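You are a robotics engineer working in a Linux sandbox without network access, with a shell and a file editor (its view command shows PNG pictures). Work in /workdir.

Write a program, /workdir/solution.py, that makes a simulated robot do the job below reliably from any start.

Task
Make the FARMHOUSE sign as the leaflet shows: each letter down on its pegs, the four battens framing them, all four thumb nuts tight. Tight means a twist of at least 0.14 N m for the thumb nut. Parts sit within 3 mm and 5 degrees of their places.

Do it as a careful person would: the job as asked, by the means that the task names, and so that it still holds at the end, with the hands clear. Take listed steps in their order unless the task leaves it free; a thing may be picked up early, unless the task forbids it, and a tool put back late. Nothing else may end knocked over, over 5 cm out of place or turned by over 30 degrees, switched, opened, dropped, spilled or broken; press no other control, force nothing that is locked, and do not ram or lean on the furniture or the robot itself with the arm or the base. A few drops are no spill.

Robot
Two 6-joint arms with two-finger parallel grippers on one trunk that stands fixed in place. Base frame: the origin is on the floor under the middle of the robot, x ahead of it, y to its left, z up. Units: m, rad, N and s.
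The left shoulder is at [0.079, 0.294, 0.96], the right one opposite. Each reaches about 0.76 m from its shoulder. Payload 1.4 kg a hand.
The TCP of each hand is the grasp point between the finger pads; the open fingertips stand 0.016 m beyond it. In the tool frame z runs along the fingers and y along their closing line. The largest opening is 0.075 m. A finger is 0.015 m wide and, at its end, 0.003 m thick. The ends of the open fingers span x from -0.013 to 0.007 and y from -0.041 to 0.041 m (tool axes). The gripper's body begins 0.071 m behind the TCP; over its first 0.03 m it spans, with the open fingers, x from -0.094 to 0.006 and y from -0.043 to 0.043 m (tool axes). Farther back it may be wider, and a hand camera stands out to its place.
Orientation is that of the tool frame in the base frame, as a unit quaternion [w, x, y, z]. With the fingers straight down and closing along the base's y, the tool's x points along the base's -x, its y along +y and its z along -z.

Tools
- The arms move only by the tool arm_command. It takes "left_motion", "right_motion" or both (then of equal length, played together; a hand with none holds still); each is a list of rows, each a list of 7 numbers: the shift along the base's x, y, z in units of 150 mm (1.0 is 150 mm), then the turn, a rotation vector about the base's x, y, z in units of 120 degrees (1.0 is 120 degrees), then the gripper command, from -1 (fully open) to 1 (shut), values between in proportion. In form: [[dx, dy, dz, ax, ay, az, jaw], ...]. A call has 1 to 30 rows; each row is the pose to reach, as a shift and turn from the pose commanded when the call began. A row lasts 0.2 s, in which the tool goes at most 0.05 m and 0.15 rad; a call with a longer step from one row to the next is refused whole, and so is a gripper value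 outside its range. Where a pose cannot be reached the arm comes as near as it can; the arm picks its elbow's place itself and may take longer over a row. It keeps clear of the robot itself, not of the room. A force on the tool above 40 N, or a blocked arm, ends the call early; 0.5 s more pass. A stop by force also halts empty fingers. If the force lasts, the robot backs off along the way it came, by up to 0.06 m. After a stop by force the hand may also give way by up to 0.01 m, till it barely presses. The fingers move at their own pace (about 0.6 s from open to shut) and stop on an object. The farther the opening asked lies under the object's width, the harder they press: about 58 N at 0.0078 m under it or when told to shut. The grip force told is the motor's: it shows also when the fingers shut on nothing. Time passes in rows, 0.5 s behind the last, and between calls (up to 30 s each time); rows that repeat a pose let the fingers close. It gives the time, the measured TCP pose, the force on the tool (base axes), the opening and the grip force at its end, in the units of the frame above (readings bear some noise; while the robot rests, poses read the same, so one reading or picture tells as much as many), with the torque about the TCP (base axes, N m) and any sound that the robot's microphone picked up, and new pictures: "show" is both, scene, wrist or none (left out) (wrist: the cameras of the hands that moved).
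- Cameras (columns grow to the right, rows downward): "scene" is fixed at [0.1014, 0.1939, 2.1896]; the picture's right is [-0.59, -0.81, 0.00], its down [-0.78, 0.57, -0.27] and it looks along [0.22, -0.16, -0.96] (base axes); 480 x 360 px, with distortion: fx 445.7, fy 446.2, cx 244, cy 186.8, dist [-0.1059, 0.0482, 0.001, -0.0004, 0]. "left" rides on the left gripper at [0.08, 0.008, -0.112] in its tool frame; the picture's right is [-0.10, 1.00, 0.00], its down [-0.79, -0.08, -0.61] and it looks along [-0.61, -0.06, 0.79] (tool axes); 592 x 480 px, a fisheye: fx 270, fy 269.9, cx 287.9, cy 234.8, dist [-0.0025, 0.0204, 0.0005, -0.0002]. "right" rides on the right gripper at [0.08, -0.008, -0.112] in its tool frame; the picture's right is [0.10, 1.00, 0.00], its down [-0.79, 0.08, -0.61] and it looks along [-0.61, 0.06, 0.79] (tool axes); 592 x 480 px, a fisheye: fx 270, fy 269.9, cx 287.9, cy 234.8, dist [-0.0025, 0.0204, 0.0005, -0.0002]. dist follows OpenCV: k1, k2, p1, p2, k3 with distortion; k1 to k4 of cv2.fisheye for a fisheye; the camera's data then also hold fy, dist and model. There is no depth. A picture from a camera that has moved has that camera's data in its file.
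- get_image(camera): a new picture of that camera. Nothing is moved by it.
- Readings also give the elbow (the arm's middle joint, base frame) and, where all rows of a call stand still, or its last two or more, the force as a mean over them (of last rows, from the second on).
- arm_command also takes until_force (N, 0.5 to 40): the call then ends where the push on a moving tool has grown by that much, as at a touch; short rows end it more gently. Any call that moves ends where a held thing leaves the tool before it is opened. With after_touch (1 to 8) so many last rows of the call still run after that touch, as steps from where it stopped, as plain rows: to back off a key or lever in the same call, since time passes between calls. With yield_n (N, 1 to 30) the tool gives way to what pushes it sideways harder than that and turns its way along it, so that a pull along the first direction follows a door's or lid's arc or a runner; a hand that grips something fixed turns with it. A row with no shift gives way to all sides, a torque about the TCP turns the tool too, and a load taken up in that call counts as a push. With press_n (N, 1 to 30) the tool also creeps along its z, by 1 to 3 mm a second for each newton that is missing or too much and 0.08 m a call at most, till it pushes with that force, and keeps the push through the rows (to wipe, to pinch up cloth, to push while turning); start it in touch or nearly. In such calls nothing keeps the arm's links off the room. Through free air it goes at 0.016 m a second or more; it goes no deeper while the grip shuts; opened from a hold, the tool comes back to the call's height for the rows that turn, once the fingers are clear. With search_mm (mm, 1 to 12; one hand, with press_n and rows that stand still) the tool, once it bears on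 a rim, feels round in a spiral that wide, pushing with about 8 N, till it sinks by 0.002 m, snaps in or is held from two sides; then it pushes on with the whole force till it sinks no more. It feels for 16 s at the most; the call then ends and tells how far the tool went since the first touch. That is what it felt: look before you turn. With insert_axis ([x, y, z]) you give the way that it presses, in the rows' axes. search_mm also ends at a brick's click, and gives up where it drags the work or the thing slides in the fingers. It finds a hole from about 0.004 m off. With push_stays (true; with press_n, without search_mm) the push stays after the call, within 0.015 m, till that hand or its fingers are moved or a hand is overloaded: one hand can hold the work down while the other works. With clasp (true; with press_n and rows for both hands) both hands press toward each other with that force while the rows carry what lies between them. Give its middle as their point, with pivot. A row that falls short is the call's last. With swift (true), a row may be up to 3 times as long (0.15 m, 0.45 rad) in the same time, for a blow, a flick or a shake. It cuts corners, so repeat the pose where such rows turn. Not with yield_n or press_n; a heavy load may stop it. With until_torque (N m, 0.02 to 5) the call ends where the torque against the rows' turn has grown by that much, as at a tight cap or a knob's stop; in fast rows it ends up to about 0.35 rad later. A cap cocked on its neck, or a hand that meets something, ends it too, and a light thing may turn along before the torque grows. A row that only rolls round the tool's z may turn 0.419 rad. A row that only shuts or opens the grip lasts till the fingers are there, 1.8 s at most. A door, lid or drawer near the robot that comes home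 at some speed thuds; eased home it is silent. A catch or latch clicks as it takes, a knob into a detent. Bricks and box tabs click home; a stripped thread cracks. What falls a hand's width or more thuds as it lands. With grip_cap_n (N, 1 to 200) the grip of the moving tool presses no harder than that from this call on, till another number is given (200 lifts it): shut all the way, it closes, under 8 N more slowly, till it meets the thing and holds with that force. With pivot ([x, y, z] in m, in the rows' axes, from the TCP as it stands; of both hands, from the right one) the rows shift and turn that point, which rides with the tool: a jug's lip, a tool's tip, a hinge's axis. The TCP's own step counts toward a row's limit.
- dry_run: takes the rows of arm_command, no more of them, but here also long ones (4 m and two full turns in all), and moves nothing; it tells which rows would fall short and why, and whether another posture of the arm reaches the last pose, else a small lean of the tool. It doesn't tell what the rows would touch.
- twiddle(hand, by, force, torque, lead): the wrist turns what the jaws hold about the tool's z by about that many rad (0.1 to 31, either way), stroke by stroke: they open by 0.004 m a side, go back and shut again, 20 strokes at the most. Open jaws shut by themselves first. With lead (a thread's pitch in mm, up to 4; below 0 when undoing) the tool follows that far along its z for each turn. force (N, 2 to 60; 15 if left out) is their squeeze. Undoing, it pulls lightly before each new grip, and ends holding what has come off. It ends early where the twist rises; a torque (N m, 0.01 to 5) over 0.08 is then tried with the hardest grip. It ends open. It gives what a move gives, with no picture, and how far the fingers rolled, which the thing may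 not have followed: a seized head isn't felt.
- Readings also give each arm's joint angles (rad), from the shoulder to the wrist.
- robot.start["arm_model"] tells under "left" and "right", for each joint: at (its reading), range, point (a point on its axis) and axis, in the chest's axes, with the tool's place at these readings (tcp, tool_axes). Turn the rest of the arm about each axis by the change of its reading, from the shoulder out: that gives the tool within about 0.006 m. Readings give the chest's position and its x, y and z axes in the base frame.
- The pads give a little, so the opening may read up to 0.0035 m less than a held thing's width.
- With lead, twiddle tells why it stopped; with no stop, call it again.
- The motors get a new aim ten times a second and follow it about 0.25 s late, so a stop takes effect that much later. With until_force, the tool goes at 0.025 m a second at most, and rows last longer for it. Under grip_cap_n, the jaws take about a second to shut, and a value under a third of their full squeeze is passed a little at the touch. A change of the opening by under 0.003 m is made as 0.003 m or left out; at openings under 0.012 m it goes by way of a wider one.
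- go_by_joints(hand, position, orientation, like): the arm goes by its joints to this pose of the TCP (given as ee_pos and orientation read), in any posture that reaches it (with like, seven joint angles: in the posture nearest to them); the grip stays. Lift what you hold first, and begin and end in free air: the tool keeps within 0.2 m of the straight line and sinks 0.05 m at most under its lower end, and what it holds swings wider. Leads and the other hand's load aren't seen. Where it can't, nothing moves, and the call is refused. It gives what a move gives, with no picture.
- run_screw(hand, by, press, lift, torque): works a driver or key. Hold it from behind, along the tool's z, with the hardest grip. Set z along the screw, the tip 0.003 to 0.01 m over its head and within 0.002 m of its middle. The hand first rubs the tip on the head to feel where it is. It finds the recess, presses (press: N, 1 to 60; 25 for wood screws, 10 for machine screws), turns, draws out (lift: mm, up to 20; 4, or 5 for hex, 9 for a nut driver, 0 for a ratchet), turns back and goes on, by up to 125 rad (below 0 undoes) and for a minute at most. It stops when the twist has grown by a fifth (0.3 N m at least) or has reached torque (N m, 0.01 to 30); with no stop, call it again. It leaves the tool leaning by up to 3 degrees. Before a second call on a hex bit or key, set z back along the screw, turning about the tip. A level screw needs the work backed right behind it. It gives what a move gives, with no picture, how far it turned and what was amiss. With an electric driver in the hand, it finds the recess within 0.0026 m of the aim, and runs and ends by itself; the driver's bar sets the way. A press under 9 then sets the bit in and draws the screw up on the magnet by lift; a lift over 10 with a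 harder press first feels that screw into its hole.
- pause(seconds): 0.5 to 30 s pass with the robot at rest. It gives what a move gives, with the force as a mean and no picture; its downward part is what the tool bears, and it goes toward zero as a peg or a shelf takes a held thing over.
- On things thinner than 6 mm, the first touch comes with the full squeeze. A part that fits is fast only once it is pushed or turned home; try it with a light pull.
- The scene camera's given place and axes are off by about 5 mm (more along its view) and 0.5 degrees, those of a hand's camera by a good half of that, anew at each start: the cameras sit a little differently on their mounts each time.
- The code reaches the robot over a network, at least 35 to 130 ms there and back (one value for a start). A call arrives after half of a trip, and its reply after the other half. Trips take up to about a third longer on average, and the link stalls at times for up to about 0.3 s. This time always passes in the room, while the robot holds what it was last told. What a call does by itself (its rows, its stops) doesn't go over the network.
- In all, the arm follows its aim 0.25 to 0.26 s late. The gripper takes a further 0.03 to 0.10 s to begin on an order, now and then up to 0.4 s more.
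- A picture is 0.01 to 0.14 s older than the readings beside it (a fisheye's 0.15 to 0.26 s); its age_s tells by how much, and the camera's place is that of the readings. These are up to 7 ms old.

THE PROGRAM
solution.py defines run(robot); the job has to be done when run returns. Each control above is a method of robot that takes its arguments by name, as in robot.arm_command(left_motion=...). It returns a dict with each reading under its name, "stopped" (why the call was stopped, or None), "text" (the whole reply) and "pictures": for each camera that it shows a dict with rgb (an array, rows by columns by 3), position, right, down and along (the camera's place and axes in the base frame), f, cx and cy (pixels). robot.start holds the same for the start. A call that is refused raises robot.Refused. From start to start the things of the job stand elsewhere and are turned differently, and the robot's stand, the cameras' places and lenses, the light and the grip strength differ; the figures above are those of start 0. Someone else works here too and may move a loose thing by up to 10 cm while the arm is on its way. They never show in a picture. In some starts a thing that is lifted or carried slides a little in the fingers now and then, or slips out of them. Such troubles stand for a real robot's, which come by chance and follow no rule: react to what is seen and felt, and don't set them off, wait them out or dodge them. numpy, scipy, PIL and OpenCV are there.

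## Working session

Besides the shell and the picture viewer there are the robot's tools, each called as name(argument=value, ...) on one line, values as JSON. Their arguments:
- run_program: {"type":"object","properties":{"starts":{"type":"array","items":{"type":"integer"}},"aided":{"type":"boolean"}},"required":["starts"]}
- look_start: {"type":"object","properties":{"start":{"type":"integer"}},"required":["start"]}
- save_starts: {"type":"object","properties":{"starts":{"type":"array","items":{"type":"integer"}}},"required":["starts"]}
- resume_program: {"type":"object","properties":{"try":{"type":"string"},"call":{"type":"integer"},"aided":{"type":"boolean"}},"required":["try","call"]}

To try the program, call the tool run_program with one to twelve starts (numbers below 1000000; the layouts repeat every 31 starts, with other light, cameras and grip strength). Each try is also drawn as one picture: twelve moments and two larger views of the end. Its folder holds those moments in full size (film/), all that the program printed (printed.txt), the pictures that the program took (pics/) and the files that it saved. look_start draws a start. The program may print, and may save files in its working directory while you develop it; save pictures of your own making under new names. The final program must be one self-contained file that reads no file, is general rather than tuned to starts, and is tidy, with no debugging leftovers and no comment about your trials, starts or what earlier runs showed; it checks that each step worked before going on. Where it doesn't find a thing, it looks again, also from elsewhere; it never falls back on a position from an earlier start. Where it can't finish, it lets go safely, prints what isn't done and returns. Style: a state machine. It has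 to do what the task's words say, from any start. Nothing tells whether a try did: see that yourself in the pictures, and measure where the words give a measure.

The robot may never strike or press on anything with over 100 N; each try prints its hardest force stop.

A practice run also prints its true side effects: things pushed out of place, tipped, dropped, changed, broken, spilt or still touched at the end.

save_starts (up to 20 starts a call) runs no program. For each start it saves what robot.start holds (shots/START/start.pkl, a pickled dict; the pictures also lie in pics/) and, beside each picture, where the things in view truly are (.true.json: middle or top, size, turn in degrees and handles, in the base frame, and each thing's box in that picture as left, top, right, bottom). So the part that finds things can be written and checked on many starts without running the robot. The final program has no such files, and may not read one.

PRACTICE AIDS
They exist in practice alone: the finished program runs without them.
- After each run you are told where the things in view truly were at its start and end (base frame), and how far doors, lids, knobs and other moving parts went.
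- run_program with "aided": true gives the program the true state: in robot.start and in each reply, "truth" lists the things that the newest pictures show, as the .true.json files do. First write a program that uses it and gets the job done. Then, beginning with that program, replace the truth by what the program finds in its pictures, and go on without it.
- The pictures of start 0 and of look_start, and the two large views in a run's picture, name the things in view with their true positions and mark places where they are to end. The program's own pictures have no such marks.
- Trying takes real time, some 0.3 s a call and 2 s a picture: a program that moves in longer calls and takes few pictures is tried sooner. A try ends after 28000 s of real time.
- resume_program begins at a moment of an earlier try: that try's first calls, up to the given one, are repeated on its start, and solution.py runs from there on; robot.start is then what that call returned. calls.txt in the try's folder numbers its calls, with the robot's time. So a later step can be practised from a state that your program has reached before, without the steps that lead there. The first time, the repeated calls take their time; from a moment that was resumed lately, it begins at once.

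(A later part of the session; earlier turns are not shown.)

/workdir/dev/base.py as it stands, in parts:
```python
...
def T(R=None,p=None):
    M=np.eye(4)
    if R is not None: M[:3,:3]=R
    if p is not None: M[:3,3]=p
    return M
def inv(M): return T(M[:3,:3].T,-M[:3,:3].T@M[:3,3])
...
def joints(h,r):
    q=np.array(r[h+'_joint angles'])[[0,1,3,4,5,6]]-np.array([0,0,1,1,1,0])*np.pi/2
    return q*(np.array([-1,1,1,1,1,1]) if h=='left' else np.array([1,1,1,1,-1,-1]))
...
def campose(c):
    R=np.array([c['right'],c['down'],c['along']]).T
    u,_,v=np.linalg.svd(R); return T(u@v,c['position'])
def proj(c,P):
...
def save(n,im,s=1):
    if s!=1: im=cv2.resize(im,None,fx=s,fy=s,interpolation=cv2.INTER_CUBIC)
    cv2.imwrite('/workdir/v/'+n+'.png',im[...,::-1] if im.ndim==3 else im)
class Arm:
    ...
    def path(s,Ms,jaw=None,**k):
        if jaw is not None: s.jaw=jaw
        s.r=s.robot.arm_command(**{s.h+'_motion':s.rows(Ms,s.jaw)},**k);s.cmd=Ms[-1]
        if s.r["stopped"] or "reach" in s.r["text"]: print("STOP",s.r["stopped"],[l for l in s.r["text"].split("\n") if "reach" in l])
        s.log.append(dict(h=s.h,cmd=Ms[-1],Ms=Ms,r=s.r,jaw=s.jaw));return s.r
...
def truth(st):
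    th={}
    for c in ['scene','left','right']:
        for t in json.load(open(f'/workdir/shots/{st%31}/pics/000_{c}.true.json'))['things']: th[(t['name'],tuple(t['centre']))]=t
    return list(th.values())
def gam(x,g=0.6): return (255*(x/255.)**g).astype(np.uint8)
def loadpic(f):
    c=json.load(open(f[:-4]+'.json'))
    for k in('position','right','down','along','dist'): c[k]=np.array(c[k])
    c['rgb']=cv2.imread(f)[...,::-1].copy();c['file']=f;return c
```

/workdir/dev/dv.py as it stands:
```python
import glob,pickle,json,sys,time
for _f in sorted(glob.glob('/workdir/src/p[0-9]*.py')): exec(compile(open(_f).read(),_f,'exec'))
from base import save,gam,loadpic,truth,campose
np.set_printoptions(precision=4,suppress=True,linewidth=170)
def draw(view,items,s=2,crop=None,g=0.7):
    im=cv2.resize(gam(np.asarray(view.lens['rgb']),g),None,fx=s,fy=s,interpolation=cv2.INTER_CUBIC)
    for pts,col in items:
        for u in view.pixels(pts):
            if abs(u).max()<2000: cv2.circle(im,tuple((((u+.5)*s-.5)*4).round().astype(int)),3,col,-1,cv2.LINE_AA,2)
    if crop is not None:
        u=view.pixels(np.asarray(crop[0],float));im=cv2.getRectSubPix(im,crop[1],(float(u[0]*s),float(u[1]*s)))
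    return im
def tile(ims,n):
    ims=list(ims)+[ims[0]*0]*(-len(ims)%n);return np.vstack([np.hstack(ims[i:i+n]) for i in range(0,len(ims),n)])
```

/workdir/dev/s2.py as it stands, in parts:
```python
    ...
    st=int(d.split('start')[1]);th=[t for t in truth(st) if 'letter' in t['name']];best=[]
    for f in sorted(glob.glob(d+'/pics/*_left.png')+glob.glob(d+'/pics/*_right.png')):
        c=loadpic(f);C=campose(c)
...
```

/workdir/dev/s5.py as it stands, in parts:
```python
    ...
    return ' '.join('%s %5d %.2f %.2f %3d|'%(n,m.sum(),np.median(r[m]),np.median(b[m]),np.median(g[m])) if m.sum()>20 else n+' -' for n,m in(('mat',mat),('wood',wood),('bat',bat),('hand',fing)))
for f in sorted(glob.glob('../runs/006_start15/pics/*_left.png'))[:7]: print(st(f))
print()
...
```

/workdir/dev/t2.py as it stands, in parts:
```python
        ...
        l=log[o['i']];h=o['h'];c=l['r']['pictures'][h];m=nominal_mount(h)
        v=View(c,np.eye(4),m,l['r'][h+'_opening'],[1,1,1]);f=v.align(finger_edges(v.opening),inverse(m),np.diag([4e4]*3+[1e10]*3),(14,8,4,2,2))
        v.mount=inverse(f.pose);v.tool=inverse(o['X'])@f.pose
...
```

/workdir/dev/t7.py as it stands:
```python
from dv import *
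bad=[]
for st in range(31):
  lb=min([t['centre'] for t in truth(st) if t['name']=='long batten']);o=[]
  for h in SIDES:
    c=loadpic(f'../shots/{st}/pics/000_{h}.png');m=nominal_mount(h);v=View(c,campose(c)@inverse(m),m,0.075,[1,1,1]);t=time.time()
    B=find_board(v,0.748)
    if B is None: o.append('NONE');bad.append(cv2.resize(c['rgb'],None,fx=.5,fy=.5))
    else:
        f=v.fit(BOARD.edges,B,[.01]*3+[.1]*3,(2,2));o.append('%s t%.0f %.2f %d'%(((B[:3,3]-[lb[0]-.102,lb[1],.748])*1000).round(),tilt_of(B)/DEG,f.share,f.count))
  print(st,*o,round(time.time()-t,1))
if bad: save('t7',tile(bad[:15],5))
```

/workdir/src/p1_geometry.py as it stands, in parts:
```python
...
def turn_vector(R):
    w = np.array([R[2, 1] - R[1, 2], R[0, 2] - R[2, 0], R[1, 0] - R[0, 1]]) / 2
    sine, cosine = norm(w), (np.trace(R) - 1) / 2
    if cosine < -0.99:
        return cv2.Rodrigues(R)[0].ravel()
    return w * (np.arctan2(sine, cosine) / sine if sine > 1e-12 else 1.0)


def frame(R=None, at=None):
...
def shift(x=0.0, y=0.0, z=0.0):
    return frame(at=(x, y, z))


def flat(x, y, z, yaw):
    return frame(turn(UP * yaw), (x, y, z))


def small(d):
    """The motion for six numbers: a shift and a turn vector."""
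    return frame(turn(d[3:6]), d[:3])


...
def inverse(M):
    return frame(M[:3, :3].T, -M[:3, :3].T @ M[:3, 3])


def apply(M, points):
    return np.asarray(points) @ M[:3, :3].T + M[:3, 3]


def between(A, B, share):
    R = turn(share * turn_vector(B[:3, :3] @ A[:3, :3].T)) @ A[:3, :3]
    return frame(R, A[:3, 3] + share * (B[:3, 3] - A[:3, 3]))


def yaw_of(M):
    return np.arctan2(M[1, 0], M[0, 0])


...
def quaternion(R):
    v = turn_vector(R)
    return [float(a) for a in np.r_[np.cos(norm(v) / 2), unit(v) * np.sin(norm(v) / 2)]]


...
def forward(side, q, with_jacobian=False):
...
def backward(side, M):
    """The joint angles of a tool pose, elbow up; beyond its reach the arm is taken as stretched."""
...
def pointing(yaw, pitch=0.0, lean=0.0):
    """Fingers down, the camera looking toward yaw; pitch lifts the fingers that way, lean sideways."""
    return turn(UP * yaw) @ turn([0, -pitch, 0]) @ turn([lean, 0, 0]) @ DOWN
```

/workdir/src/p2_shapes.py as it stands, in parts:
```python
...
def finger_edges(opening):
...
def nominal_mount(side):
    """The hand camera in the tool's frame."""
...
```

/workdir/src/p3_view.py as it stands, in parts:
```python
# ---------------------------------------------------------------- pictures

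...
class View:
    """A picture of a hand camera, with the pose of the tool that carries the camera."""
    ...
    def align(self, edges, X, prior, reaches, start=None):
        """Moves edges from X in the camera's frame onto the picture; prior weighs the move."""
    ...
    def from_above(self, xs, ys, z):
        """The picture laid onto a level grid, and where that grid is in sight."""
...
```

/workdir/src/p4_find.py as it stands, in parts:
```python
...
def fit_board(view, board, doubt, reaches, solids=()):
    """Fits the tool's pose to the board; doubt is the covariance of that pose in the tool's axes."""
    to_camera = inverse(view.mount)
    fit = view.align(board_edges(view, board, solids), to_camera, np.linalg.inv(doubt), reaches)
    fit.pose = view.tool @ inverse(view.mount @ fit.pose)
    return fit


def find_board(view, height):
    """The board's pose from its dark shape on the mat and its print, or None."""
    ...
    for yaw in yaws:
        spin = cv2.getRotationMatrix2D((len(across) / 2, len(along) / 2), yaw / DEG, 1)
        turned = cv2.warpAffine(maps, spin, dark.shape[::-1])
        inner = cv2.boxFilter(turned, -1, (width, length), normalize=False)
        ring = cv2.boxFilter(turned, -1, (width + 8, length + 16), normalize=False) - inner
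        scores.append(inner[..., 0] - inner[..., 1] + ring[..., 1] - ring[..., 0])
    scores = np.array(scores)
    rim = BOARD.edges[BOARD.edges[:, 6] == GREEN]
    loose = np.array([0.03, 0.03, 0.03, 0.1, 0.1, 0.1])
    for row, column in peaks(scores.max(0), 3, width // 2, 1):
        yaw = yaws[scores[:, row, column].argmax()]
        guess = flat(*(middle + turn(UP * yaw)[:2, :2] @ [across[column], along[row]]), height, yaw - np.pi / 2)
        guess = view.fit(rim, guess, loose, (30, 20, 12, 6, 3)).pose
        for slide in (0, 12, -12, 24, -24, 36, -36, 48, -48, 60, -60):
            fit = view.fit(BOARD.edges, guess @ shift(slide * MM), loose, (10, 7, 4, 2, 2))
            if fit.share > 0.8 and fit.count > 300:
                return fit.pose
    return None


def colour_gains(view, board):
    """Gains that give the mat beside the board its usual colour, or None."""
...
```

View /workdir/v/t8.png

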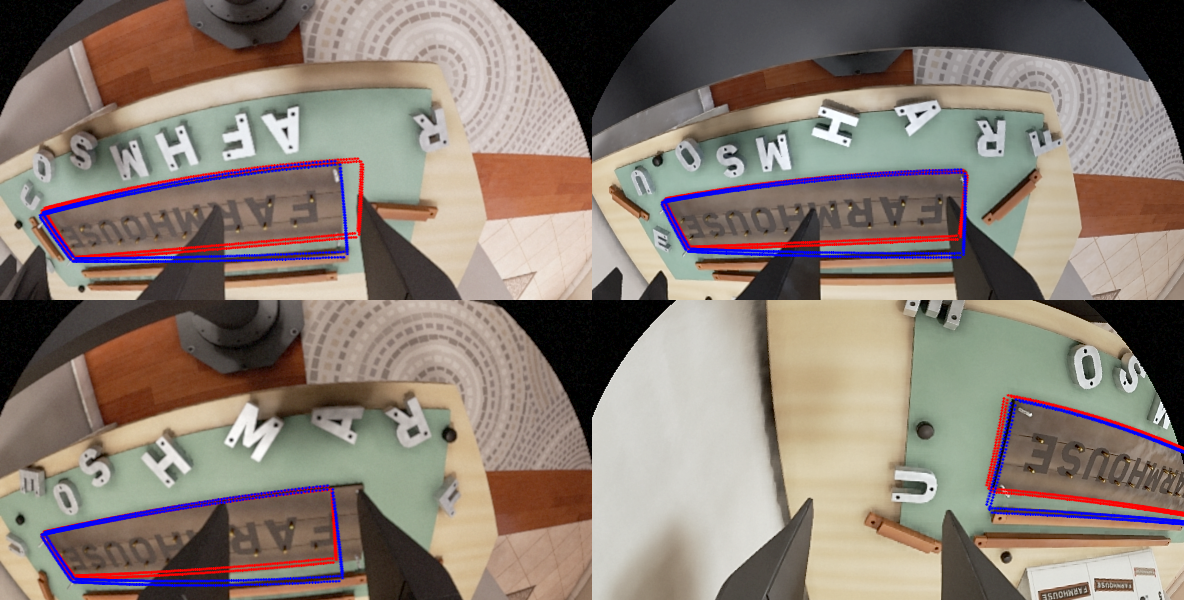

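```bash
cd /workdir/src; python - <<'E'
s=open('p4_find.py').read()
s=s.replace('''        guess = view.fit(rim, guess, loose, (30, 20, 12, 6, 3)).pose
''','').replace('''            fit = view.fit(BOARD.edges, guess @ shift(slide * MM), loose, (10, 7, 4, 2, 2))
''','''            fit = view.fit(rim, guess @ shift(slide * MM), loose, (8, 8, 8, 5, 3))
            fit = view.fit(BOARD.edges, fit.pose, loose, (8, 6, 4, 2, 2))
''').replace('loose = np.array([0.03, 0.03, 0.03, 0.1, 0.1, 0.1])','loose = np.array([0.03, 0.03, 0.01, 0.04, 0.04, 0.1])')
open('p4_find.py','w').write(s)
E
cd ../dev; python t7.py >/tmp/o; grep NONE /tmp/o; awk '{print $(NF-2),$NF}' /tmp/o| sort | head -3
```

```text
0.92 0.0
0.92 0.1
0.94 0.1
```

```bash
cd /workdir/src; cat > p5_robot.py <<'E'
# ---------------------------------------------------------------- where the arms truly are

PLAY = np.array([6, 29, 19, 23, 19, 16]) * 1e-3
BACKLASH = np.array([3.2, 2, 0.5, 3, 3.4, 3.2]) * 1e-3
FLEX = np.array([0, 32, 0, 94, 88, 0]) * 1e-3
STIFFNESS = np.array([80, 80, 80, 10, 10, 10.0])
MODEL_DOUBT = np.diag(np.square([0.8 * MM] * 3 + [0.003] * 3))
FULL_OPENING = 0.075


class Calibration:
    """A Kalman filter over the board's pose and, for each arm, the errors of its readings.

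    An arm has six numbers each for joint offsets, the tool's seat, backlash and flex.
    """

    def __init__(self):
        arm = np.r_[np.zeros(12), BACKLASH, FLEX]
        doubt = np.r_[[0.02] * 3, [0.06] * 3, [1.5 * MM] * 3, [0.006] * 3, [0.001] * 6, [0.02] * 6]
        self.state = np.r_[0.45, 0, 0.748, -np.pi / 2, arm, arm]
        self.covariance = np.diag(np.square(np.r_[0.2, 0.2, 0.01, 0.3, doubt, doubt]))

    @staticmethod
    def place(side):
        start = 4 + 24 * SIDES.index(side)
        return slice(start, start + 24)

    @property
    def board(self):
        return flat(*self.state[:4])

    @staticmethod
    def weight_levers(side, q):
        M, J = forward(side, q, True)
        centre = M[:3, :3] @ [-0.044, 0, -0.1]
        return -(J[:3] + np.cross(J[3:].T, centre).T)[2]

    def terms(self, side):
        return self.state[self.place(side)].reshape(4, 6)

    def true_joints(self, side, q, way):
        offsets, _, backlash, flex = self.terms(side)
        return q + offsets - backlash * way + flex * self.weight_levers(side, q + offsets)

    def read_joints(self, side, q, way):
        offsets, _, backlash, flex = self.terms(side)
        return q - offsets + backlash * way - flex * self.weight_levers(side, q)

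    def predict(self, side, q, way):
        """The tool's pose, and how its pose against the board changes with the state."""
        true = self.true_joints(side, q, way)
        M, J = forward(side, true, True)
        M = M @ small(self.terms(side)[1])
        to_tool = np.kron(np.eye(2), M[:3, :3].T)
        J = to_tool @ J
        H = np.zeros((6, len(self.state)))
        H[:3, :3] = -M[:3, :3].T
        H[:, 3] = -to_tool @ np.r_[np.cross(UP, M[:3, 3] - self.state[:3]), UP]
        H[:, self.place(side)] = np.c_[J, np.eye(6), -J * way, J * self.weight_levers(side, true)]
        return M, H

    def doubt(self, side, q, way):
        H = self.predict(side, q, way)[1]
        return H @ self.covariance @ H.T + MODEL_DOUBT

    def loosen_board(self, amount):
        self.covariance[[0, 1, 3], [0, 1, 3]] += np.square([amount, amount, amount / 0.3])

    def update(self, side, q, way, on_board, information):
        """Takes in the tool's pose as it was seen in the board's frame."""
        noise = np.linalg.inv(information + np.eye(6)) + MODEL_DOUBT
        before = self.state.copy()
        for _ in range(3):
            M, H = self.predict(side, q, way)
            surprise = six(inverse(M) @ self.board @ on_board) + H @ (self.state - before)
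            gain = self.covariance @ H.T @ np.linalg.inv(H @ self.covariance @ H.T + noise)
            self.state = before + gain @ surprise
        self.covariance -= gain @ H @ self.covariance
        self.covariance = (self.covariance + self.covariance.T) / 2
        drifting = np.arange(6) + self.place(side).start
        self.covariance[drifting, drifting] += 0.0002 ** 2
        self.loosen_board(0.05 * MM)


class Arm:
    """One arm. Friction holds each joint back by its play, so commands lead the joint by as much."""

    def __init__(self, side, calibration, reply):
        self.side, self.calibration = side, calibration
        self.mount, self.gains = None, None
        self.play = {1: PLAY.copy(), -1: PLAY.copy()}
        self.read(reply)
        self.command = self.q.copy()
        self.jaw = 1 - 2 * self.opening / FULL_OPENING
        self.in_step = False

    def read(self, reply):
        q = np.array(reply[self.side + "_joint angles"])[[0, 1, 3, 4, 5, 6]] - np.array([0, 0, 1, 1, 1, 0]) * np.pi / 2
        self.q = q * ([-1, 1, 1, 1, 1, 1] if self.side == "left" else [1, 1, 1, 1, -1, -1])
        self.opening = reply[self.side + "_opening"]

    @property
    def way(self):
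        return np.tanh(2 * (self.command - self.q) / PLAY)

    @property
    def joints(self):
        return self.calibration.true_joints(self.side, self.q, self.way)

    @property
    def seat(self):
        return small(self.calibration.terms(self.side)[1])

    @property
    def tool(self):
        return self.tool_at(self.joints)

    def tool_at(self, joints):
        return forward(self.side, joints) @ self.seat

    def joints_for(self, tool):
        return backward(self.side, tool @ inverse(self.seat))

    def room(self, joints):
        """How far the joints keep from their ends, in radians."""
        q = joints - self.calibration.terms(self.side)[0]
        return min((q - JOINT_LOW - PLAY).min(), (JOINT_HIGH - PLAY - q).min())

    def commands_for(self, path, push=None):
        """Commands that take the true joints along a path; push is a force to add at its end."""
        aim, command, commands = self.joints, self.command, []
        self.last_way = np.zeros(6)
        for joints in path:
            way = np.sign(joints - aim) * (np.abs(joints - aim) > 0.001)
            lead = np.where(way > 0, self.play[1], -self.play[-1])
            command = np.where(way != 0, self.calibration.read_joints(self.side, joints, way) + lead, command)
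            aim = np.where(way != 0, joints, aim)
            self.last_way = np.where(way != 0, way, self.last_way)
            commands.append(np.clip(command, JOINT_LOW - [0, 0, 0.08, 0, 0, 0], JOINT_HIGH))
        if push is not None:
            extra = forward(self.side, path[-1], True)[1][:3].T @ push / STIFFNESS
            commands += [np.clip(commands[-1] + share * extra, JOINT_LOW, JOINT_HIGH) for share in (0.33, 0.67, 1)]
        return commands

    def learn_play(self, before):
        lead = self.command - self.q
        for way in (1, -1):
            sure = (self.last_way == way) & (way * (self.q - before) > 0.004)
            seen = np.clip(way * lead, 0.3 * PLAY, 2 * PLAY)
            self.play[way] = np.where(sure, 0.6 * self.play[way] + 0.4 * seen, self.play[way])


class Trouble(Exception):
    """A step did not work."""


class Body:
    """The robot: moves the arms along paths of true joint angles and takes pictures."""

    def __init__(self, robot):
        self.robot = robot
        self.calibration = Calibration()
        self.arms = {side: Arm(side, self.calibration, robot.start) for side in SIDES}

    def read(self, reply):
        for arm in self.arms.values():
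            arm.read(reply)
        return reply

    def take_command(self, arm):
        """Rows count from the commanded pose, which only a move by joints states outright."""
        M = forward(arm.side, np.clip(arm.q, JOINT_LOW, JOINT_HIGH))
        for rise in (0.01, 0.04):
            goal = shift(z=rise) @ M
            try:
                self.robot.go_by_joints(hand=arm.side, position=goal[:3, 3].tolist(), orientation=quaternion(goal[:3, :3]))
            except self.robot.Refused:
                continue
            arm.command, arm.in_step = backward(arm.side, goal), True
            break
        self.read(self.robot.pause(seconds=0.5))

    @staticmethod
    def rows(arm, commands, jaw):
        origin = forward(arm.side, arm.command)
        poses = [forward(arm.side, command) for command in commands]
        return [[*((M[:3, 3] - origin[:3, 3]) / 0.15).tolist(),
                 *(turn_vector(M[:3, :3] @ origin[:3, :3].T) / (120 * DEG)).tolist(), float(jaw)] for M in poses]

    def send(self, commands, **options):
        """Plays equally long lists of joint commands, by arm; says whether all rows ran."""
        steps = {arm: [arm.command] for arm in commands}
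        for index in range(len(next(iter(commands.values())))):
            size = 0
            for arm, own in commands.items():
                A, B = forward(arm.side, steps[arm][-1]), forward(arm.side, own[index])
                size = max(size, norm(B[:3, 3] - A[:3, 3]) / 0.045, norm(six(inverse(A) @ B)[3:]) / 0.135)
            for arm, own in commands.items():
                steps[arm] += list(np.linspace(steps[arm][-1], own[index], int(size) + 2)[1:])
        for first in range(1, len(next(iter(steps.values()))), 30):
            batch = {arm: own[first:first + 30] for arm, own in steps.items()}
            motions = {arm.side + "_motion": self.rows(arm, own, arm.jaw) for arm, own in batch.items()}
            reply = self.read(self.robot.arm_command(**motions, **options))
            short = bool(reply["stopped"]) or "short" in reply["text"]
            for arm, own in batch.items():
                arm.command = arm.q.copy() if short else own[-1]
                arm.in_step &= not short
            if short:
                return False
        return True

    def follow(self, paths, push=None, free=True):
        """Takes arms along paths of true joint angles, together, and lets them come to rest."""
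        before = {arm: arm.q for arm in paths}
        commands = {arm: arm.commands_for(path, push) for arm, path in paths.items()}
        length = max(map(len, commands.values())) + 2
        done = self.send({arm: own + own[-1:] * (length - len(own)) for arm, own in commands.items()})
        if done and free and push is None:
            for arm in paths:
                arm.learn_play(before[arm])
        return done

    def move(self, goals, step=0.012, **options):
        """Moves tools, by arm, straight to their poses."""
        starts = {arm: arm.tool for arm in goals}
        size = max(max(norm(goals[arm][:3, 3] - M[:3, 3]), 0.3 * norm(six(inverse(M) @ goals[arm])[3:]))
                   for arm, M in starts.items())
        shares = np.linspace(0, 1, int(size / step) + 2)[1:]
        return self.follow({arm: [arm.joints_for(between(M, goals[arm], share)) for share in shares]
                            for arm, M in starts.items()}, **options)

    def jaws(self, openings, **options):
        for arm, opening in openings.items():
            arm.jaw = float(np.clip(1 - 2 * opening / FULL_OPENING, -1, 1))
        return self.send({arm: [arm.command] * 3 for arm in openings}, **options)

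    def look(self, arm):
        picture = self.robot.get_image(camera=arm.side)["pictures"][arm.side]
        if arm.mount is None:
            self.find_fingers(arm, picture)
        return View(picture, arm.tool, arm.mount, arm.opening, np.ones(3) if arm.gains is None else arm.gains)

    @staticmethod
    def find_fingers(arm, picture):
        """Takes the camera's place on the hand from the outline of the fingers."""
        mount = nominal_mount(arm.side)
        view = View(picture, np.eye(4), mount, arm.opening, np.ones(3))
        prior = np.diag(1 / np.square([5 * MM] * 3 + [1e-5] * 3))
        fit = view.align(finger_edges(arm.opening), inverse(mount), prior, (14, 8, 4, 2, 2))
        arm.mount = inverse(fit.pose) if fit.share > 0.6 else mount


E
cd /workdir; cat > dev/rec.py <<'E'
import pickle,numpy as np
class Rec:
    """wraps the robot and keeps the replies"""
    def __init__(s,robot): s._r=robot;s.start=robot.start;s.Refused=robot.Refused;s.calls=[];s.n=0
    def __getattr__(s,name):
        f=getattr(s._r,name)
        def g(**k):
            s.n+=1;r=f(**k);s.last=r
            s.calls.append((s.n,name,k,{a:b for a,b in r.items() if a!='pictures'}))
            for c in r.get('pictures',{}).values(): c['call']=s.n
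            return r
        return g
E
cat > solution.py <<'E'
import sys; sys.path.insert(0,'/workdir/dev')
from dv import *
from rec import Rec
def run(robot):
    robot=Rec(robot);b=Body(robot);cal=b.calibration;log=[];rng=np.random.default_rng(1)
    def see(arm,tag,goal=None):
        v=b.look(arm);d=cal.doubt(arm.side,arm.q,arm.way)
        if np.sqrt(d[3,3]+d[4,4]+d[5,5])>0.03:
            B=find_board(v,cal.state[2])
            if B is None: print('no board');return
            if arm.gains is None: arm.gains=colour_gains(v,B)
            v.tool=cal.board@inverse(B)@v.tool;d=MODEL_DOUBT*100
        f=fit_board(v,cal.board,d*4,(8,5,3,2,2));on=inverse(cal.board)@f.pose
        e=six(inverse(arm.tool)@f.pose)
        log.append(dict(tag=tag,side=arm.side,q=arm.q,cmd=arm.command,way=arm.way,on=on,tool=arm.tool,goal=goal,board=cal.board,share=f.share,count=f.count,info=f.information,call=robot.n,play=dict(arm.play),joints=arm.joints,mount=arm.mount))
        if tag=='cal': print(arm.side,round(f.share,2),f.count,(e*1000).round(1))
        if f.share>0.6 and f.count>100: cal.update(arm.side,arm.q,arm.way,on,f.information)
        return f.pose
    try:
        L,R=b.arms['left'],b.arms['right']
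        for a in(L,R): b.take_command(a)
        b.move({R:frame(pointing(0),(0.33,-0.35,0.95))},0.04)
        for a,s in((L,1),(R,-1)):
            for yaw,p,at in((0,0,(.40,.12,.93)),(-50,10,(.42,.2,.87)),(30,20,(.48,.05,.85)),(-90,0,(.45,.1,.85))):
                b.move({a:frame(pointing(s*yaw*DEG,p*DEG),np.array(at)*[1,s,1])},0.04);see(a,'cal')
            for k in range(4):
                tgt=cal.board@frame(pointing(np.pi/2+(0,0,-s*np.pi/2,0)[k],(10,25,5,15)[k]*DEG),(-s*(.06,.12,.18,.24)[k],0,0.032))
                b.move({a:shift(z=.04)@tgt},0.04)
                g=shift(z=.01)@tgt;b.move({a:g});M=see(a,'hover',g)
                for i in range(4):
                    g=tgt@inverse(M)@a.tool;b.move({a:g},0.006);M=see(a,'servo%d'%i,tgt)
                g=shift(z=-.006)@tgt@inverse(M)@a.tool;b.move({a:g},0.003);M=see(a,'down',shift(z=-.006)@tgt)
                b.move({a:shift(z=.04)@tgt})
            b.move({a:frame(pointing(0),(0.33,s*0.35,0.95))},0.04)
        print(cal.state[:4]);print((cal.state[4:].reshape(8,6)*1000).round(1))
    finally:
        pickle.dump((log,robot.calls),open('log.pkl','wb'))
E
```

```text
(no output)
```

run_program(starts=[0,4])

```text
start 0: the program ran to its end; ended at 155 s after 135 calls; force stops 0; side effects: none; picture: runs/010_start0/film.png
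truly, at the start (base frame, m): short batten middle [0.357, 0.276, 0.747], turned -176.0 degrees; tin f letter middle [0.359, 0.346, 0.747], turned -106.0 degrees; tin a letter middle [0.292, 0.166, 0.746], turned -94.0 degrees; long batten middle [0.574, -0.093, 0.747], turned -90.0 degrees; tin r letter middle [0.481, 0.33, 0.746], turned 19.0 degrees; tin h letter middle [0.258, -0.02, 0.746], turned -164.0 degrees; short batten middle [0.572, -0.472, 0.747], turned -47.0 degrees; tin o letter middle [0.302, -0.501, 0.746], turned -9.0 degrees; tin u letter middle [0.292, -0.415, 0.746], turned -93.0 degrees; long batten middle [0.524, -0.073, 0.747], turned -90.0 degrees; tin s letter middle [0.27, -0.183, 0.746], turned -122.0 degrees; tin e letter middle [0.274, -0.272, 0.746], turned 67.0 degrees; tin m letter middle [0.299, 0.089, 0.746], turned -152.0 degrees; thumb nut middle [0.585, 0.27, 0.747], turned 115.0 degrees; thumb nut middle [0.623, -0.237, 0.739], turned 11.0 degrees; thumb nut middle [0.596, 0.365, 0.739], turned -70.0 degrees
truly, at the end (base frame, m): short batten middle [0.357, 0.276, 0.747], turned -176.0 degrees; tin f letter middle [0.359, 0.346, 0.747], turned -106.0 degrees; tin a letter middle [0.292, 0.166, 0.746], turned -94.0 degrees; long batten middle [0.574, -0.093, 0.747], turned -90.0 degrees; tin r letter middle [0.481, 0.33, 0.746], turned 19.0 degrees; tin h letter middle [0.258, -0.02, 0.746], turned -164.0 degrees; short batten middle [0.572, -0.472, 0.747], turned -47.0 degrees; tin o letter middle [0.302, -0.501, 0.746], turned -9.0 degrees; tin u letter middle [0.292, -0.415, 0.746], turned -93.0 degrees; long batten middle [0.524, -0.073, 0.747], turned -90.0 degrees; tin s letter middle [0.27, -0.183, 0.746],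 turned -122.0 degrees; tin e letter middle [0.274, -0.272, 0.746], turned 67.0 degrees; tin m letter middle [0.299, 0.089, 0.746], turned -152.0 degrees; thumb nut middle [0.585, 0.27, 0.747], turned 115.0 degrees; thumb nut middle [0.623, -0.237, 0.739], turned 11.0 degrees; thumb nut middle [0.596, 0.365, 0.739], turned -70.0 degrees
left 0.96 1143 [-28.1  79.   -4.4   4.6 -78.9 -55.5]
left 0.95 408 [-4.   3.6  0.1 12.9  3.6 -0.2]
left 0.89 541 [-1.3 -1.4  0.7 -9.8 13.2  6.3]
left 0.97 536 [-0.2  1.3 -1.  16.9  5.7  0. ]
right 0.94 1124 [-10.1   0.9  -5.8 -24.  -41.8 -42.7]
right 0.91 611 [  0.1   0.1  -0.1 -15.4  -2.7  -4.1]
right 0.91 810 [ -0.7  -1.3   1.6   8.3  -3.  -10.8]
right 0.93 567 [  1.4  -3.8  -0.3 -11.5  12.7   1.1]
[ 0.4208 -0.0894  0.7472 -1.5876]
[[-23.  -19.9  -4.1 -33.1  23.5  57.8]
 [  0.6   0.3   0.6   3.   -3.4  -0.8]
 [  2.5   1.2   1.    2.2   2.9   2. ]
 [  0.   40.8  -2.8  93.2  94.2  -0. ]
 [-20.3 -28.9  12.  -12.1  13.7  44.7]
 [  0.2   0.1   0.2  -9.5 -13.    0.3]
 [  3.4   1.7   0.7   2.3   3.2   2.4]
 [  0.   51.1  -1.6 103.9  81.   -0. ]]

start 4: the program crashed; ended at 4 s after 5 calls; force stops 0; side effects: none; picture: runs/010_start4/film.png
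truly, at the start (base frame, m): short batten middle [0.417, 0.265, 0.747], turned 0.0 degrees; tin f letter middle [0.41, 0.34, 0.746], turned 0.0 degrees; tin a letter middle [0.322, 0.328, 0.746], turned 147.0 degrees; long batten middle [0.574, -0.093, 0.747], turned -90.0 degrees; tin r letter middle [0.271, 0.184, 0.746], turned 41.0 degrees; tin h letter middle [0.279, 0.007, 0.746], turned -21.0 degrees; short batten middle [0.417, -0.431, 0.747], turned 0.0 degrees; tin o letter middle [0.443, -0.517, 0.745], turned 32.0 degrees; tin u letter middle [0.265, -0.364, 0.746], turned -107.0 degrees; long batten middle [0.524, -0.073, 0.747], turned -90.0 degrees; tin s letter middle [0.303, -0.266, 0.746], turned 104.0 degrees; tin e letter middle [0.346, -0.504, 0.746], turned 105.0 degrees; tin m letter middle [0.29, -0.181, 0.746], turned 126.0 degrees; thumb nut middle [0.661, 0.146, 0.739], turned -91.0 degrees; thumb nut middle [0.638, -0.348, 0.739], turned 141.0 degrees; thumb nut middle [0.508, 0.323, 0.747], turned 152.0 degrees
truly, at the end (base frame, m): short batten middle [0.417, 0.265, 0.747], turned 0.0 degrees; tin f letter middle [0.41, 0.34, 0.746], turned 0.0 degrees; tin a letter middle [0.322, 0.328, 0.746], turned 147.0 degrees; long batten middle [0.574, -0.093, 0.747], turned -90.0 degrees; tin r letter middle [0.271, 0.184, 0.746], turned 41.0 degrees; tin h letter middle [0.279, 0.007, 0.746], turned -21.0 degrees; short batten middle [0.417, -0.431, 0.747], turned 0.0 degrees; tin o letter middle [0.443, -0.517, 0.745], turned 32.0 degrees; tin u letter middle [0.265, -0.364, 0.746], turned -107.0 degrees; long batten middle [0.524, -0.073, 0.747], turned -90.0 degrees; tin s letter middle [0.303, -0.266, 0.746], turned 104.0 degrees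; tin e letter middle [0.346, -0.504, 0.746], turned 105.0 degrees; tin m letter middle [0.29, -0.181, 0.746], turned 126.0 degrees; thumb nut middle [0.661, 0.146, 0.739], turned -91.0 degrees; thumb nut middle [0.638, -0.348, 0.739], turned 141.0 degrees; thumb nut middle [0.508, 0.323, 0.747], turned 152.0 degrees
Traceback (most recent call last):
  File "solution.py", line 22, in run
    b.move({R:frame(pointing(0),(0.33,-0.35,0.95))},0.04)
    ~~~~~~^^^^^^^^^^^^^^^^^^^^^^^^^^^^^^^^^^^^^^^^^^^^^^^
  File "/workdir/src/p5_robot.py", line 229, in move
    return self.follow({arm: [arm.joints_for(between(M, goals[arm], share)) for share in shares]
           ~~~~~~~~~~~^^^^^^^^^^^^^^^^^^^^^^^^^^^^^^^^^^^^^^^^^^^^^^^^^^^^^^^^^^^^^^^^^^^^^^^^^^
  File "/workdir/src/p5_robot.py", line 217, in follow
    done = self.send({arm: own + own[-1:] * (length - len(own)) for arm, own in commands.items()})
  File "/workdir/src/p5_robot.py", line 203, in send
    reply = self.read(self.robot.arm_command(**motions, **options))
                      ~~~~~~~~~~~~~~~~~~~~~~^^^^^^^^^^^^^^^^^^^^^^
  File "/workdir/dev/rec.py", line 8, in g
    s.n+=1;r=f(**k);s.last=r
             ~^^^^^
Refused: -1.0026666666666668 is not a number from -1 to 1
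```

```bash
cd /workdir; sed -i 's/self.jaw = 1 - 2 \* self.opening \/ FULL_OPENING/self.jaw = -1.0/' src/p5_robot.py; cd dev; cat > u1.py <<'E'
from dv import *
log,calls=pickle.load(open(sys.argv[1]+'/log.pkl','rb'))
print([c[3]['stopped'] for c in calls if c[3].get('stopped')],[c[3]['text'][:200] for c in calls if 'short' in c[3]['text']][:2])
prev=None
for l in log:
    M=l['board']@l['on'];s=l['side']
    if l['goal'] is not None:
        e=np.r_[M[:3,3]-l['goal'][:3,3],turn_vector(M[:3,:3]@l['goal'][:3,:3].T)]
        qt=backward(s,M);dq=qt-backward(s,l['goal'])
        print(s[0],l['tag'].ljust(6),'err',(e[:3]*1000).round(1),(e[3:]*1000).round().astype(int),'dq',(dq*1000).round().astype(int),'lead',((l['cmd']-l['q'])*1000).round().astype(int),'model',((M[:3,3]-l['tool'][:3,3])*1000).round(1),l['count'])
E
python u1.py ../runs/010_start0
```

```text
[] []
l hover  err [-2.1  1.5 -2.3] [3 9 3] dq [ 1  1  7  1 -3  3] lead [ -5  32   7 -18  19  14] model [-0.7  0.6 -0.6] 963
l servo0 err [-0.4  1.4 -1.6] [6 1 1] dq [0 2 3 0 4 0] lead [ -5  30  10 -20  16 -20] model [-0.2  0.3  0.3] 946
l servo1 err [ 2.9 -2.2  2. ] [ -5 -11  -5] dq [ -1   1 -11  -2   2  -5] lead [ -5 -40  -6 -20 -20 -13] model [-0.5  0.2  0.7] 958
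l servo2 err [ 0.1 -1.7  2.2] [-4  3  4] dq [ -1   2 -12  10  -4   5] lead [ -5 -34  19  19 -17  14] model [-0.5 -0.1  0.7] 961
l servo3 err [-0.1 -0.4  0.5] [-1  1 -1] dq [ 0  1 -4  3 -1 -1] lead [ -5 -34  20 -27  19 -19] model [ 0.  -0.3 -0.2] 965
l down   err [-0.2  0.3 -0.4] [ 4  0 -2] dq [-1  2 -2  3  3 -1] lead [ -3  27  21 -27  17 -19] model [0.9 0.7 0.2] 945
l hover  err [-1.1  1.  -2.7] [0 8 1] dq [ 2  5  2 -1 -5  0] lead [ -5  26  13 -25 -19  13] model [ 0.8 -0.4 -0.1] 877
l servo0 err [0.1 1.1 0.1] [3 3 7] dq [ 2  1 -4  8  2  5] lead [ -7  25  19 -27  19  13] model [-0.1  0.2 -0.4] 849
l servo1 err [-0.6  0.6 -0.2] [ 2  4 -3] dq [ 1  0 -1  4 -3 -4] lead [ -7 -38  17 -29 -18 -16] model [ 0.2 -0.7  0.8] 855
l servo2 err [ 0.5  0.6 -0.4] [ 0 -4  5] dq [ 1 -1  4 -6  4  4] lead [ -5 -36  12 -20  16  14] model [0.3 0.5 0.3] 848
l servo3 err [-0.4  0.8  0.2] [3 2 1] dq [ 0 -1 -1  5  2  0] lead [ -5 -36 -18  22 -21 -19] model [-0.7  0.9 -0.1] 859
l down   err [-0.4 -0.6 -1.8] [-2  2 -2] dq [ 0  4  2 -6 -3  0] lead [ -5  26  15 -26 -17 -17] model [ 0.7 -0.6  0.3] 825
l hover  err [-1.3  0.8 -0.3] [ 2  7 -3] dq [ 1  1  0  6 -2 -3] lead [  6  26  16 -27  18 -15] model [-0.6  1.2 -0.5] 388
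l servo0 err [ 0.3 -0.9  0.2] [-2  1  1] dq [-1  2 -4  2 -2  2] lead [  6  24  21 -28  18  15] model [-0.2  0.5 -0. ] 344
l servo1 err [-0.6  0.4 -1.3] [ 3  1 -3] dq [-1  2  3 -2  2 -2] lead [  6 -35  13 -23  16 -17] model [0.1 0.3 0.2] 347
l servo2 err [-0.6  0.2 -0.3] [3 2 3] dq [-1  2 -1  3  2  3] lead [  6 -36 -15  20 -20  14] model [-0.5  0.5  0.1] 347
l servo3 err [-0.  -0.6 -0.6] [-2  0 -3] dq [-1  1  1 -3 -1 -2] lead [  4 -36  19 -26 -16 -18] model [-0.5 -0.2  0. ] 352
l down   err [-0.8  0.1 -1.4] [2 5 0] dq [ 0  4 -2  3 -1  1] lead [  4  22  17 -28  18  14] model [-0.4 -0.1 -0.2] 324
l hover  err [-1.  -0.7 -0.1] [-1  4  1] dq [-1  1 -1  4 -2  3] lead [  8  25  14 -29  17  12] model [ 0.5 -0.7 -0.2] 685
l servo0 err [-1.1 -0.   0.3] [-1  2 -1] dq [-1 -3  3  1 -1  0] lead [  6  24  13 -27  19 -16] model [ 0.3 -0.8  0.2] 658
l servo1 err [ 0.4 -0.3 -0.4] [-1 -1 -2] dq [ 0  1  0 -3 -1 -2] lead [  6  21 -16 -23  17 -14] model [ 0.2 -0.8  0.6] 661
l servo2 err [-1.7  0.6 -0.4] [ 3  7 -1] dq [ 0  0  1  6  0 -1] lead [  6 -36 -16  19  17  17] model [-0.6 -0.3  0.7] 660
l servo3 err [-0.1  0.1  0.5] [0 1 1] dq [ 0 -1  0  2  0  0] lead [  6 -32 -16 -30  17  13] model [ 0.4 -0.4  0.5] 652
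l down   err [ 1.1 -0.3  0.3] [-2 -4  2] dq [ 0  0 -1 -3  0  2] lead [  6  24  16 -27  17  12] model [ 0.6 -0.3 -0. ] 640
r hover  err [-0.5 -0.8 -2.3] [ 1 10 -2] dq [-3 10 -6  6  5  0] lead [ -7  26  11 -19 -17 -13] model [ 0.9 -1.  -0.2] 1010
r servo0 err [-1.1 -1.9 -1.5] [-2  5 -3] dq [-3  2  3  1  0  0] lead [  8  26  10 -21 -20 -13] model [ 0.4 -0.6 -0.3] 993
r servo1 err [3.7 0.8 2. ] [ 2 -9 -2] dq [ -1   0 -10   0  -1   0] lead [  7 -35 -16 -21 -20 -12] model [ 0.2 -0.7 -0.2] 985
r servo2 err [1.4 0.3 0.9] [ 1 -4 -1] dq [-1  0 -3  0  0  0] lead [  7 -35  16 -21  19 -13] model [ 0.2 -0.2  0.1] 992
r servo3 err [ 0.2 -0.1  0.8] [ 1 -1 -1] dq [-1 -2  0  1  0  0] lead [  7 -33  11 -21  19 -13] model [0.7 0.1 0.5] 986
r down   err [-0.9 -0.4 -1.3] [-1  2 -1] dq [ 0  2  3 -3  0 -1] lead [  6  24  11 -18  19 -13] model [ 0.  -0.5  0.4] 978
r hover  err [-1.8 -0.6 -1.6] [4 8 3] dq [-3  2  3  1  8  3] lead [  8  24   9 -24  17 -18] model [-0.3  0.3 -0.4] 958
r servo0 err [-0.5 -0.8  0.6] [ 3  5 -4] dq [-3 -2 -2  8  3 -2] lead [ 10  25  15 -31 -21 -18] model [ 0.2  0.8 -0.3] 921
r servo1 err [-0.7 -1.1  0. ] [-1  1 -2] dq [-2 -2  3  0 -1  0] lead [  8  23  12 -26 -21  19] model [-0.1  0.1  0.2] 919
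r servo2 err [ 1.5 -0.1 -0.3] [-3 -3  2] dq [ 0  4 -4 -2 -2  4] lead [  8  21 -17 -24 -19  15] model [-0.4  0.5 -0.3] 915
r servo3 err [-0.4 -0.   1.7] [ 2 -4 -5] dq [ 1 -8  5 -1 -2 -5] lead [  8 -25   6  29  20 -15] model [-0.5  0.8  0.3] 917
r down   err [ 0.9  0.3 -0.1] [ 1 -6 -2] dq [ 1  1  2 -8 -1 -2] lead [  6  23   6 -24  20  21] model [0.7 0.3 0.3] 901
r hover  err [1.7 0.3 0.7] [ 4 -2  4] dq [-2  2 -7  3  4  5] lead [ -7  19  17 -28 -18  14] model [-0.3 -0.5 -0. ] 355
r servo0 err [ 1.3 -0.3  0.5] [ 1 -5 -1] dq [-1 -1  0 -4  0  1] lead [ 10  22  13 -25 -19 -17] model [0.2 0.5 0.3] 328
r servo1 err [-2.2 -1.1 -0.6] [-1  5 -1] dq [-2 -2  6  1  0  1] lead [  9  23  10  21 -19 -19] model [-0.9  0.1 -0.3] 323
r servo2 err [-0.9 -0.9 -0.4] [-2  3 -1] dq [-1  1  1  2 -2  0] lead [  9  21 -19  20 -19 -16] model [-0.1  0.1  0.1] 328
r servo3 err [ 0.3 -0.7 -0.1] [-1  0 -3] dq [-1  2 -2  1 -1 -1] lead [  7  21 -17 -26  23 -15] model [ 0.  -0.3 -0.1] 340
r down   err [-0.2  0.  -1.1] [ 0  0 -1] dq [ 0  2  2 -4  0 -1] lead [  7  19  12 -22  20  19] model [-0.2 -0.6 -0.2] 325
r hover  err [0.4 2.5 0.9] [12 -2 -3] dq [ 1 -2 -1  2 11 -7] lead [ -7  22  12 -24  20 -13] model [-0.1  2.2  0.1] 745
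r servo0 err [-0.5 -0.8  1.2] [-1 -3 -5] dq [-2 -6  5 -2 -1 -2] lead [ -5  22  14 -26 -19  15] model [0.4 1.5 0.5] 695
r servo1 err [-1.9 -0.7 -0.6] [ 0  5 -4] dq [-2  0  3  2 -1 -2] lead [ 10  21 -21  23 -19  16] model [-0.3  1.4  0.3] 705
r servo2 err [ 1.1 -0.8  0.2] [-1 -6  0] dq [-2 -1  1 -6  0  2] lead [  9  19 -19 -24  21  12] model [1.2 0.8 0.9] 707
r servo3 err [-0.1 -0.   0.9] [ 1  2 -4] dq [ 0 -1 -3  6  0 -4] lead [  8  19 -14  20  21 -15] model [-0.6  0.7  0.3] 715
r down   err [1.5 0.3 0. ] [ 2 -2  2] dq [ 0  3 -5  0  3  2] lead [  6  19  17 -27  18  14] model [ 0.4 -0.1  0.4] 697
```

```bash
cd /workdir/dev; cat > t9.py <<'E'
from dv import *
out={}
for st in range(31):
  o=[]
  for h in SIDES:
    c=loadpic(f'../shots/{st}/pics/000_{h}.png');m=nominal_mount(h);v=View(c,campose(c)@inverse(m),m,0.075,[1,1,1])
    B=find_board(v,0.748);g=colour_gains(v,B);v=View(c,inverse(B)@v.tool,m,0.075,g);out[st,h]=(v.tool,g)
    xs=np.arange(-.55,.55,.001);ys=np.arange(-.25,.25,.001);rgb,seen=v.from_above(xs,ys,-.01);gr=(rgb[...,0]<0.95*rgb[...,1])&(rgb[...,1]>50)&seen
    def ext(G,S,a):
        idx=[np.flatnonzero(r) for r in G];lo=[a[i[0]] for i,s in zip(idx,S) if len(i)>20 and i[0]>3 and s[i[0]-3]];hi=[a[i[-1]] for i,s in zip(idx,S) if len(i)>20 and i[-1]<len(a)-4 and s[i[-1]+3]]
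        return (np.percentile(lo,30) if len(lo)>30 else np.nan,np.percentile(hi,70) if len(hi)>30 else np.nan)
    e=ext(gr,seen,xs);o+=[e[0] if h=='left' else e[1]]
    for sl in ((slice(130,250),) if h=='left' else (slice(850,970),)): o+=list(ext(gr.T[sl],seen.T[sl],ys))
    o+=[yaw_of(B)/DEG/1000+.09]
  if st%2==0: print(st,(np.array(o)*1000).round())
pickle.dump(out,open('startposes.pkl','wb'))
E
python t9.py
```

```text
0 [-429. -166.  172.   -3.  428. -166.  169.   -2.]
2 [-429. -167.   nan   -2.  429. -167.  172.    2.]
4 [-428. -167.   nan   -3.  428. -166.  171.   -2.]
6 [-429. -166.   39.    1.  428. -166.   nan    1.]
8 [-427. -167.   nan    1.  428. -166.  171.   -1.]
10 [-429. -166.   nan   -2.  429. -166.  172.    3.]
12 [-429. -167.   nan    0.  429. -166.   nan    4.]
14 [-429. -166.  173.    1.  429. -167.  173.    0.]
16 [-428. -167.   nan    0.  429. -166.   nan   -2.]
18 [-429. -167.   nan   -4.  431. -166.  175.   -1.]
20 [-429. -166.   nan   -2.  429. -167.  172.    1.]
22 [-429. -166.  173.    2.  430. -166.  158.    3.]
24 [-430. -166.   30.   -4.  430. -166.  176.    2.]
26 [-428. -166.   nan    1.  429. -166.  172.    2.]
28 [-429. -166.  172.   -1.  429. -166.  172.    0.]
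30 [-429. -166.   nan    1.  429. -166.   nan   -1.]
```

```bash
cd /workdir/dev; cat > s6.py <<'E'
from dv import *
from base import proj
out=[]
for d in sorted(glob.glob('../runs/00[4567]_*')):
    st=int(d.split('start')[1]);th=[t for t in truth(st) if 'nut' in t['name']];best=[]
    for f in sorted(glob.glob(d+'/pics/*_left.png')+glob.glob(d+'/pics/*_right.png')):
        c=loadpic(f);C=campose(c)
        for i,t in enumerate(th):
            p=apply(inverse(C),t['centre']);u=proj(c,p)
            if p[2]>0 and 90<u[0]<500 and 40<u[1]<215: best.append((norm(p),f,u,t.get('tilt',0)))
    best.sort(key=lambda b:b[0])
    for b in best[:3]:
        if b[0]>0.2: continue
        c=loadpic(b[1]);g=cv2.GaussianBlur(c['rgb'][...,1],(0,0),8).astype(float);Y,X=np.mgrid[:480,:592];g+=np.hypot(X-b[2][0],Y-b[2][1])*1.0;y,x=np.unravel_index(g.argmin(),g.shape)
        im=gam(cv2.getRectSubPix(c['rgb'],(80,80),(float(x),float(y))),0.5)
        im=cv2.resize(im,None,fx=3,fy=3,interpolation=cv2.INTER_CUBIC);cv2.putText(im,'%d %d %s'%(st,b[3],b[1][-13:-4]),(5,20),0,0.5,(255,0,0),1);out.append(im)
save('s2',tile(out[:18],6))
E
python s6.py
```

```text
(no output)
```

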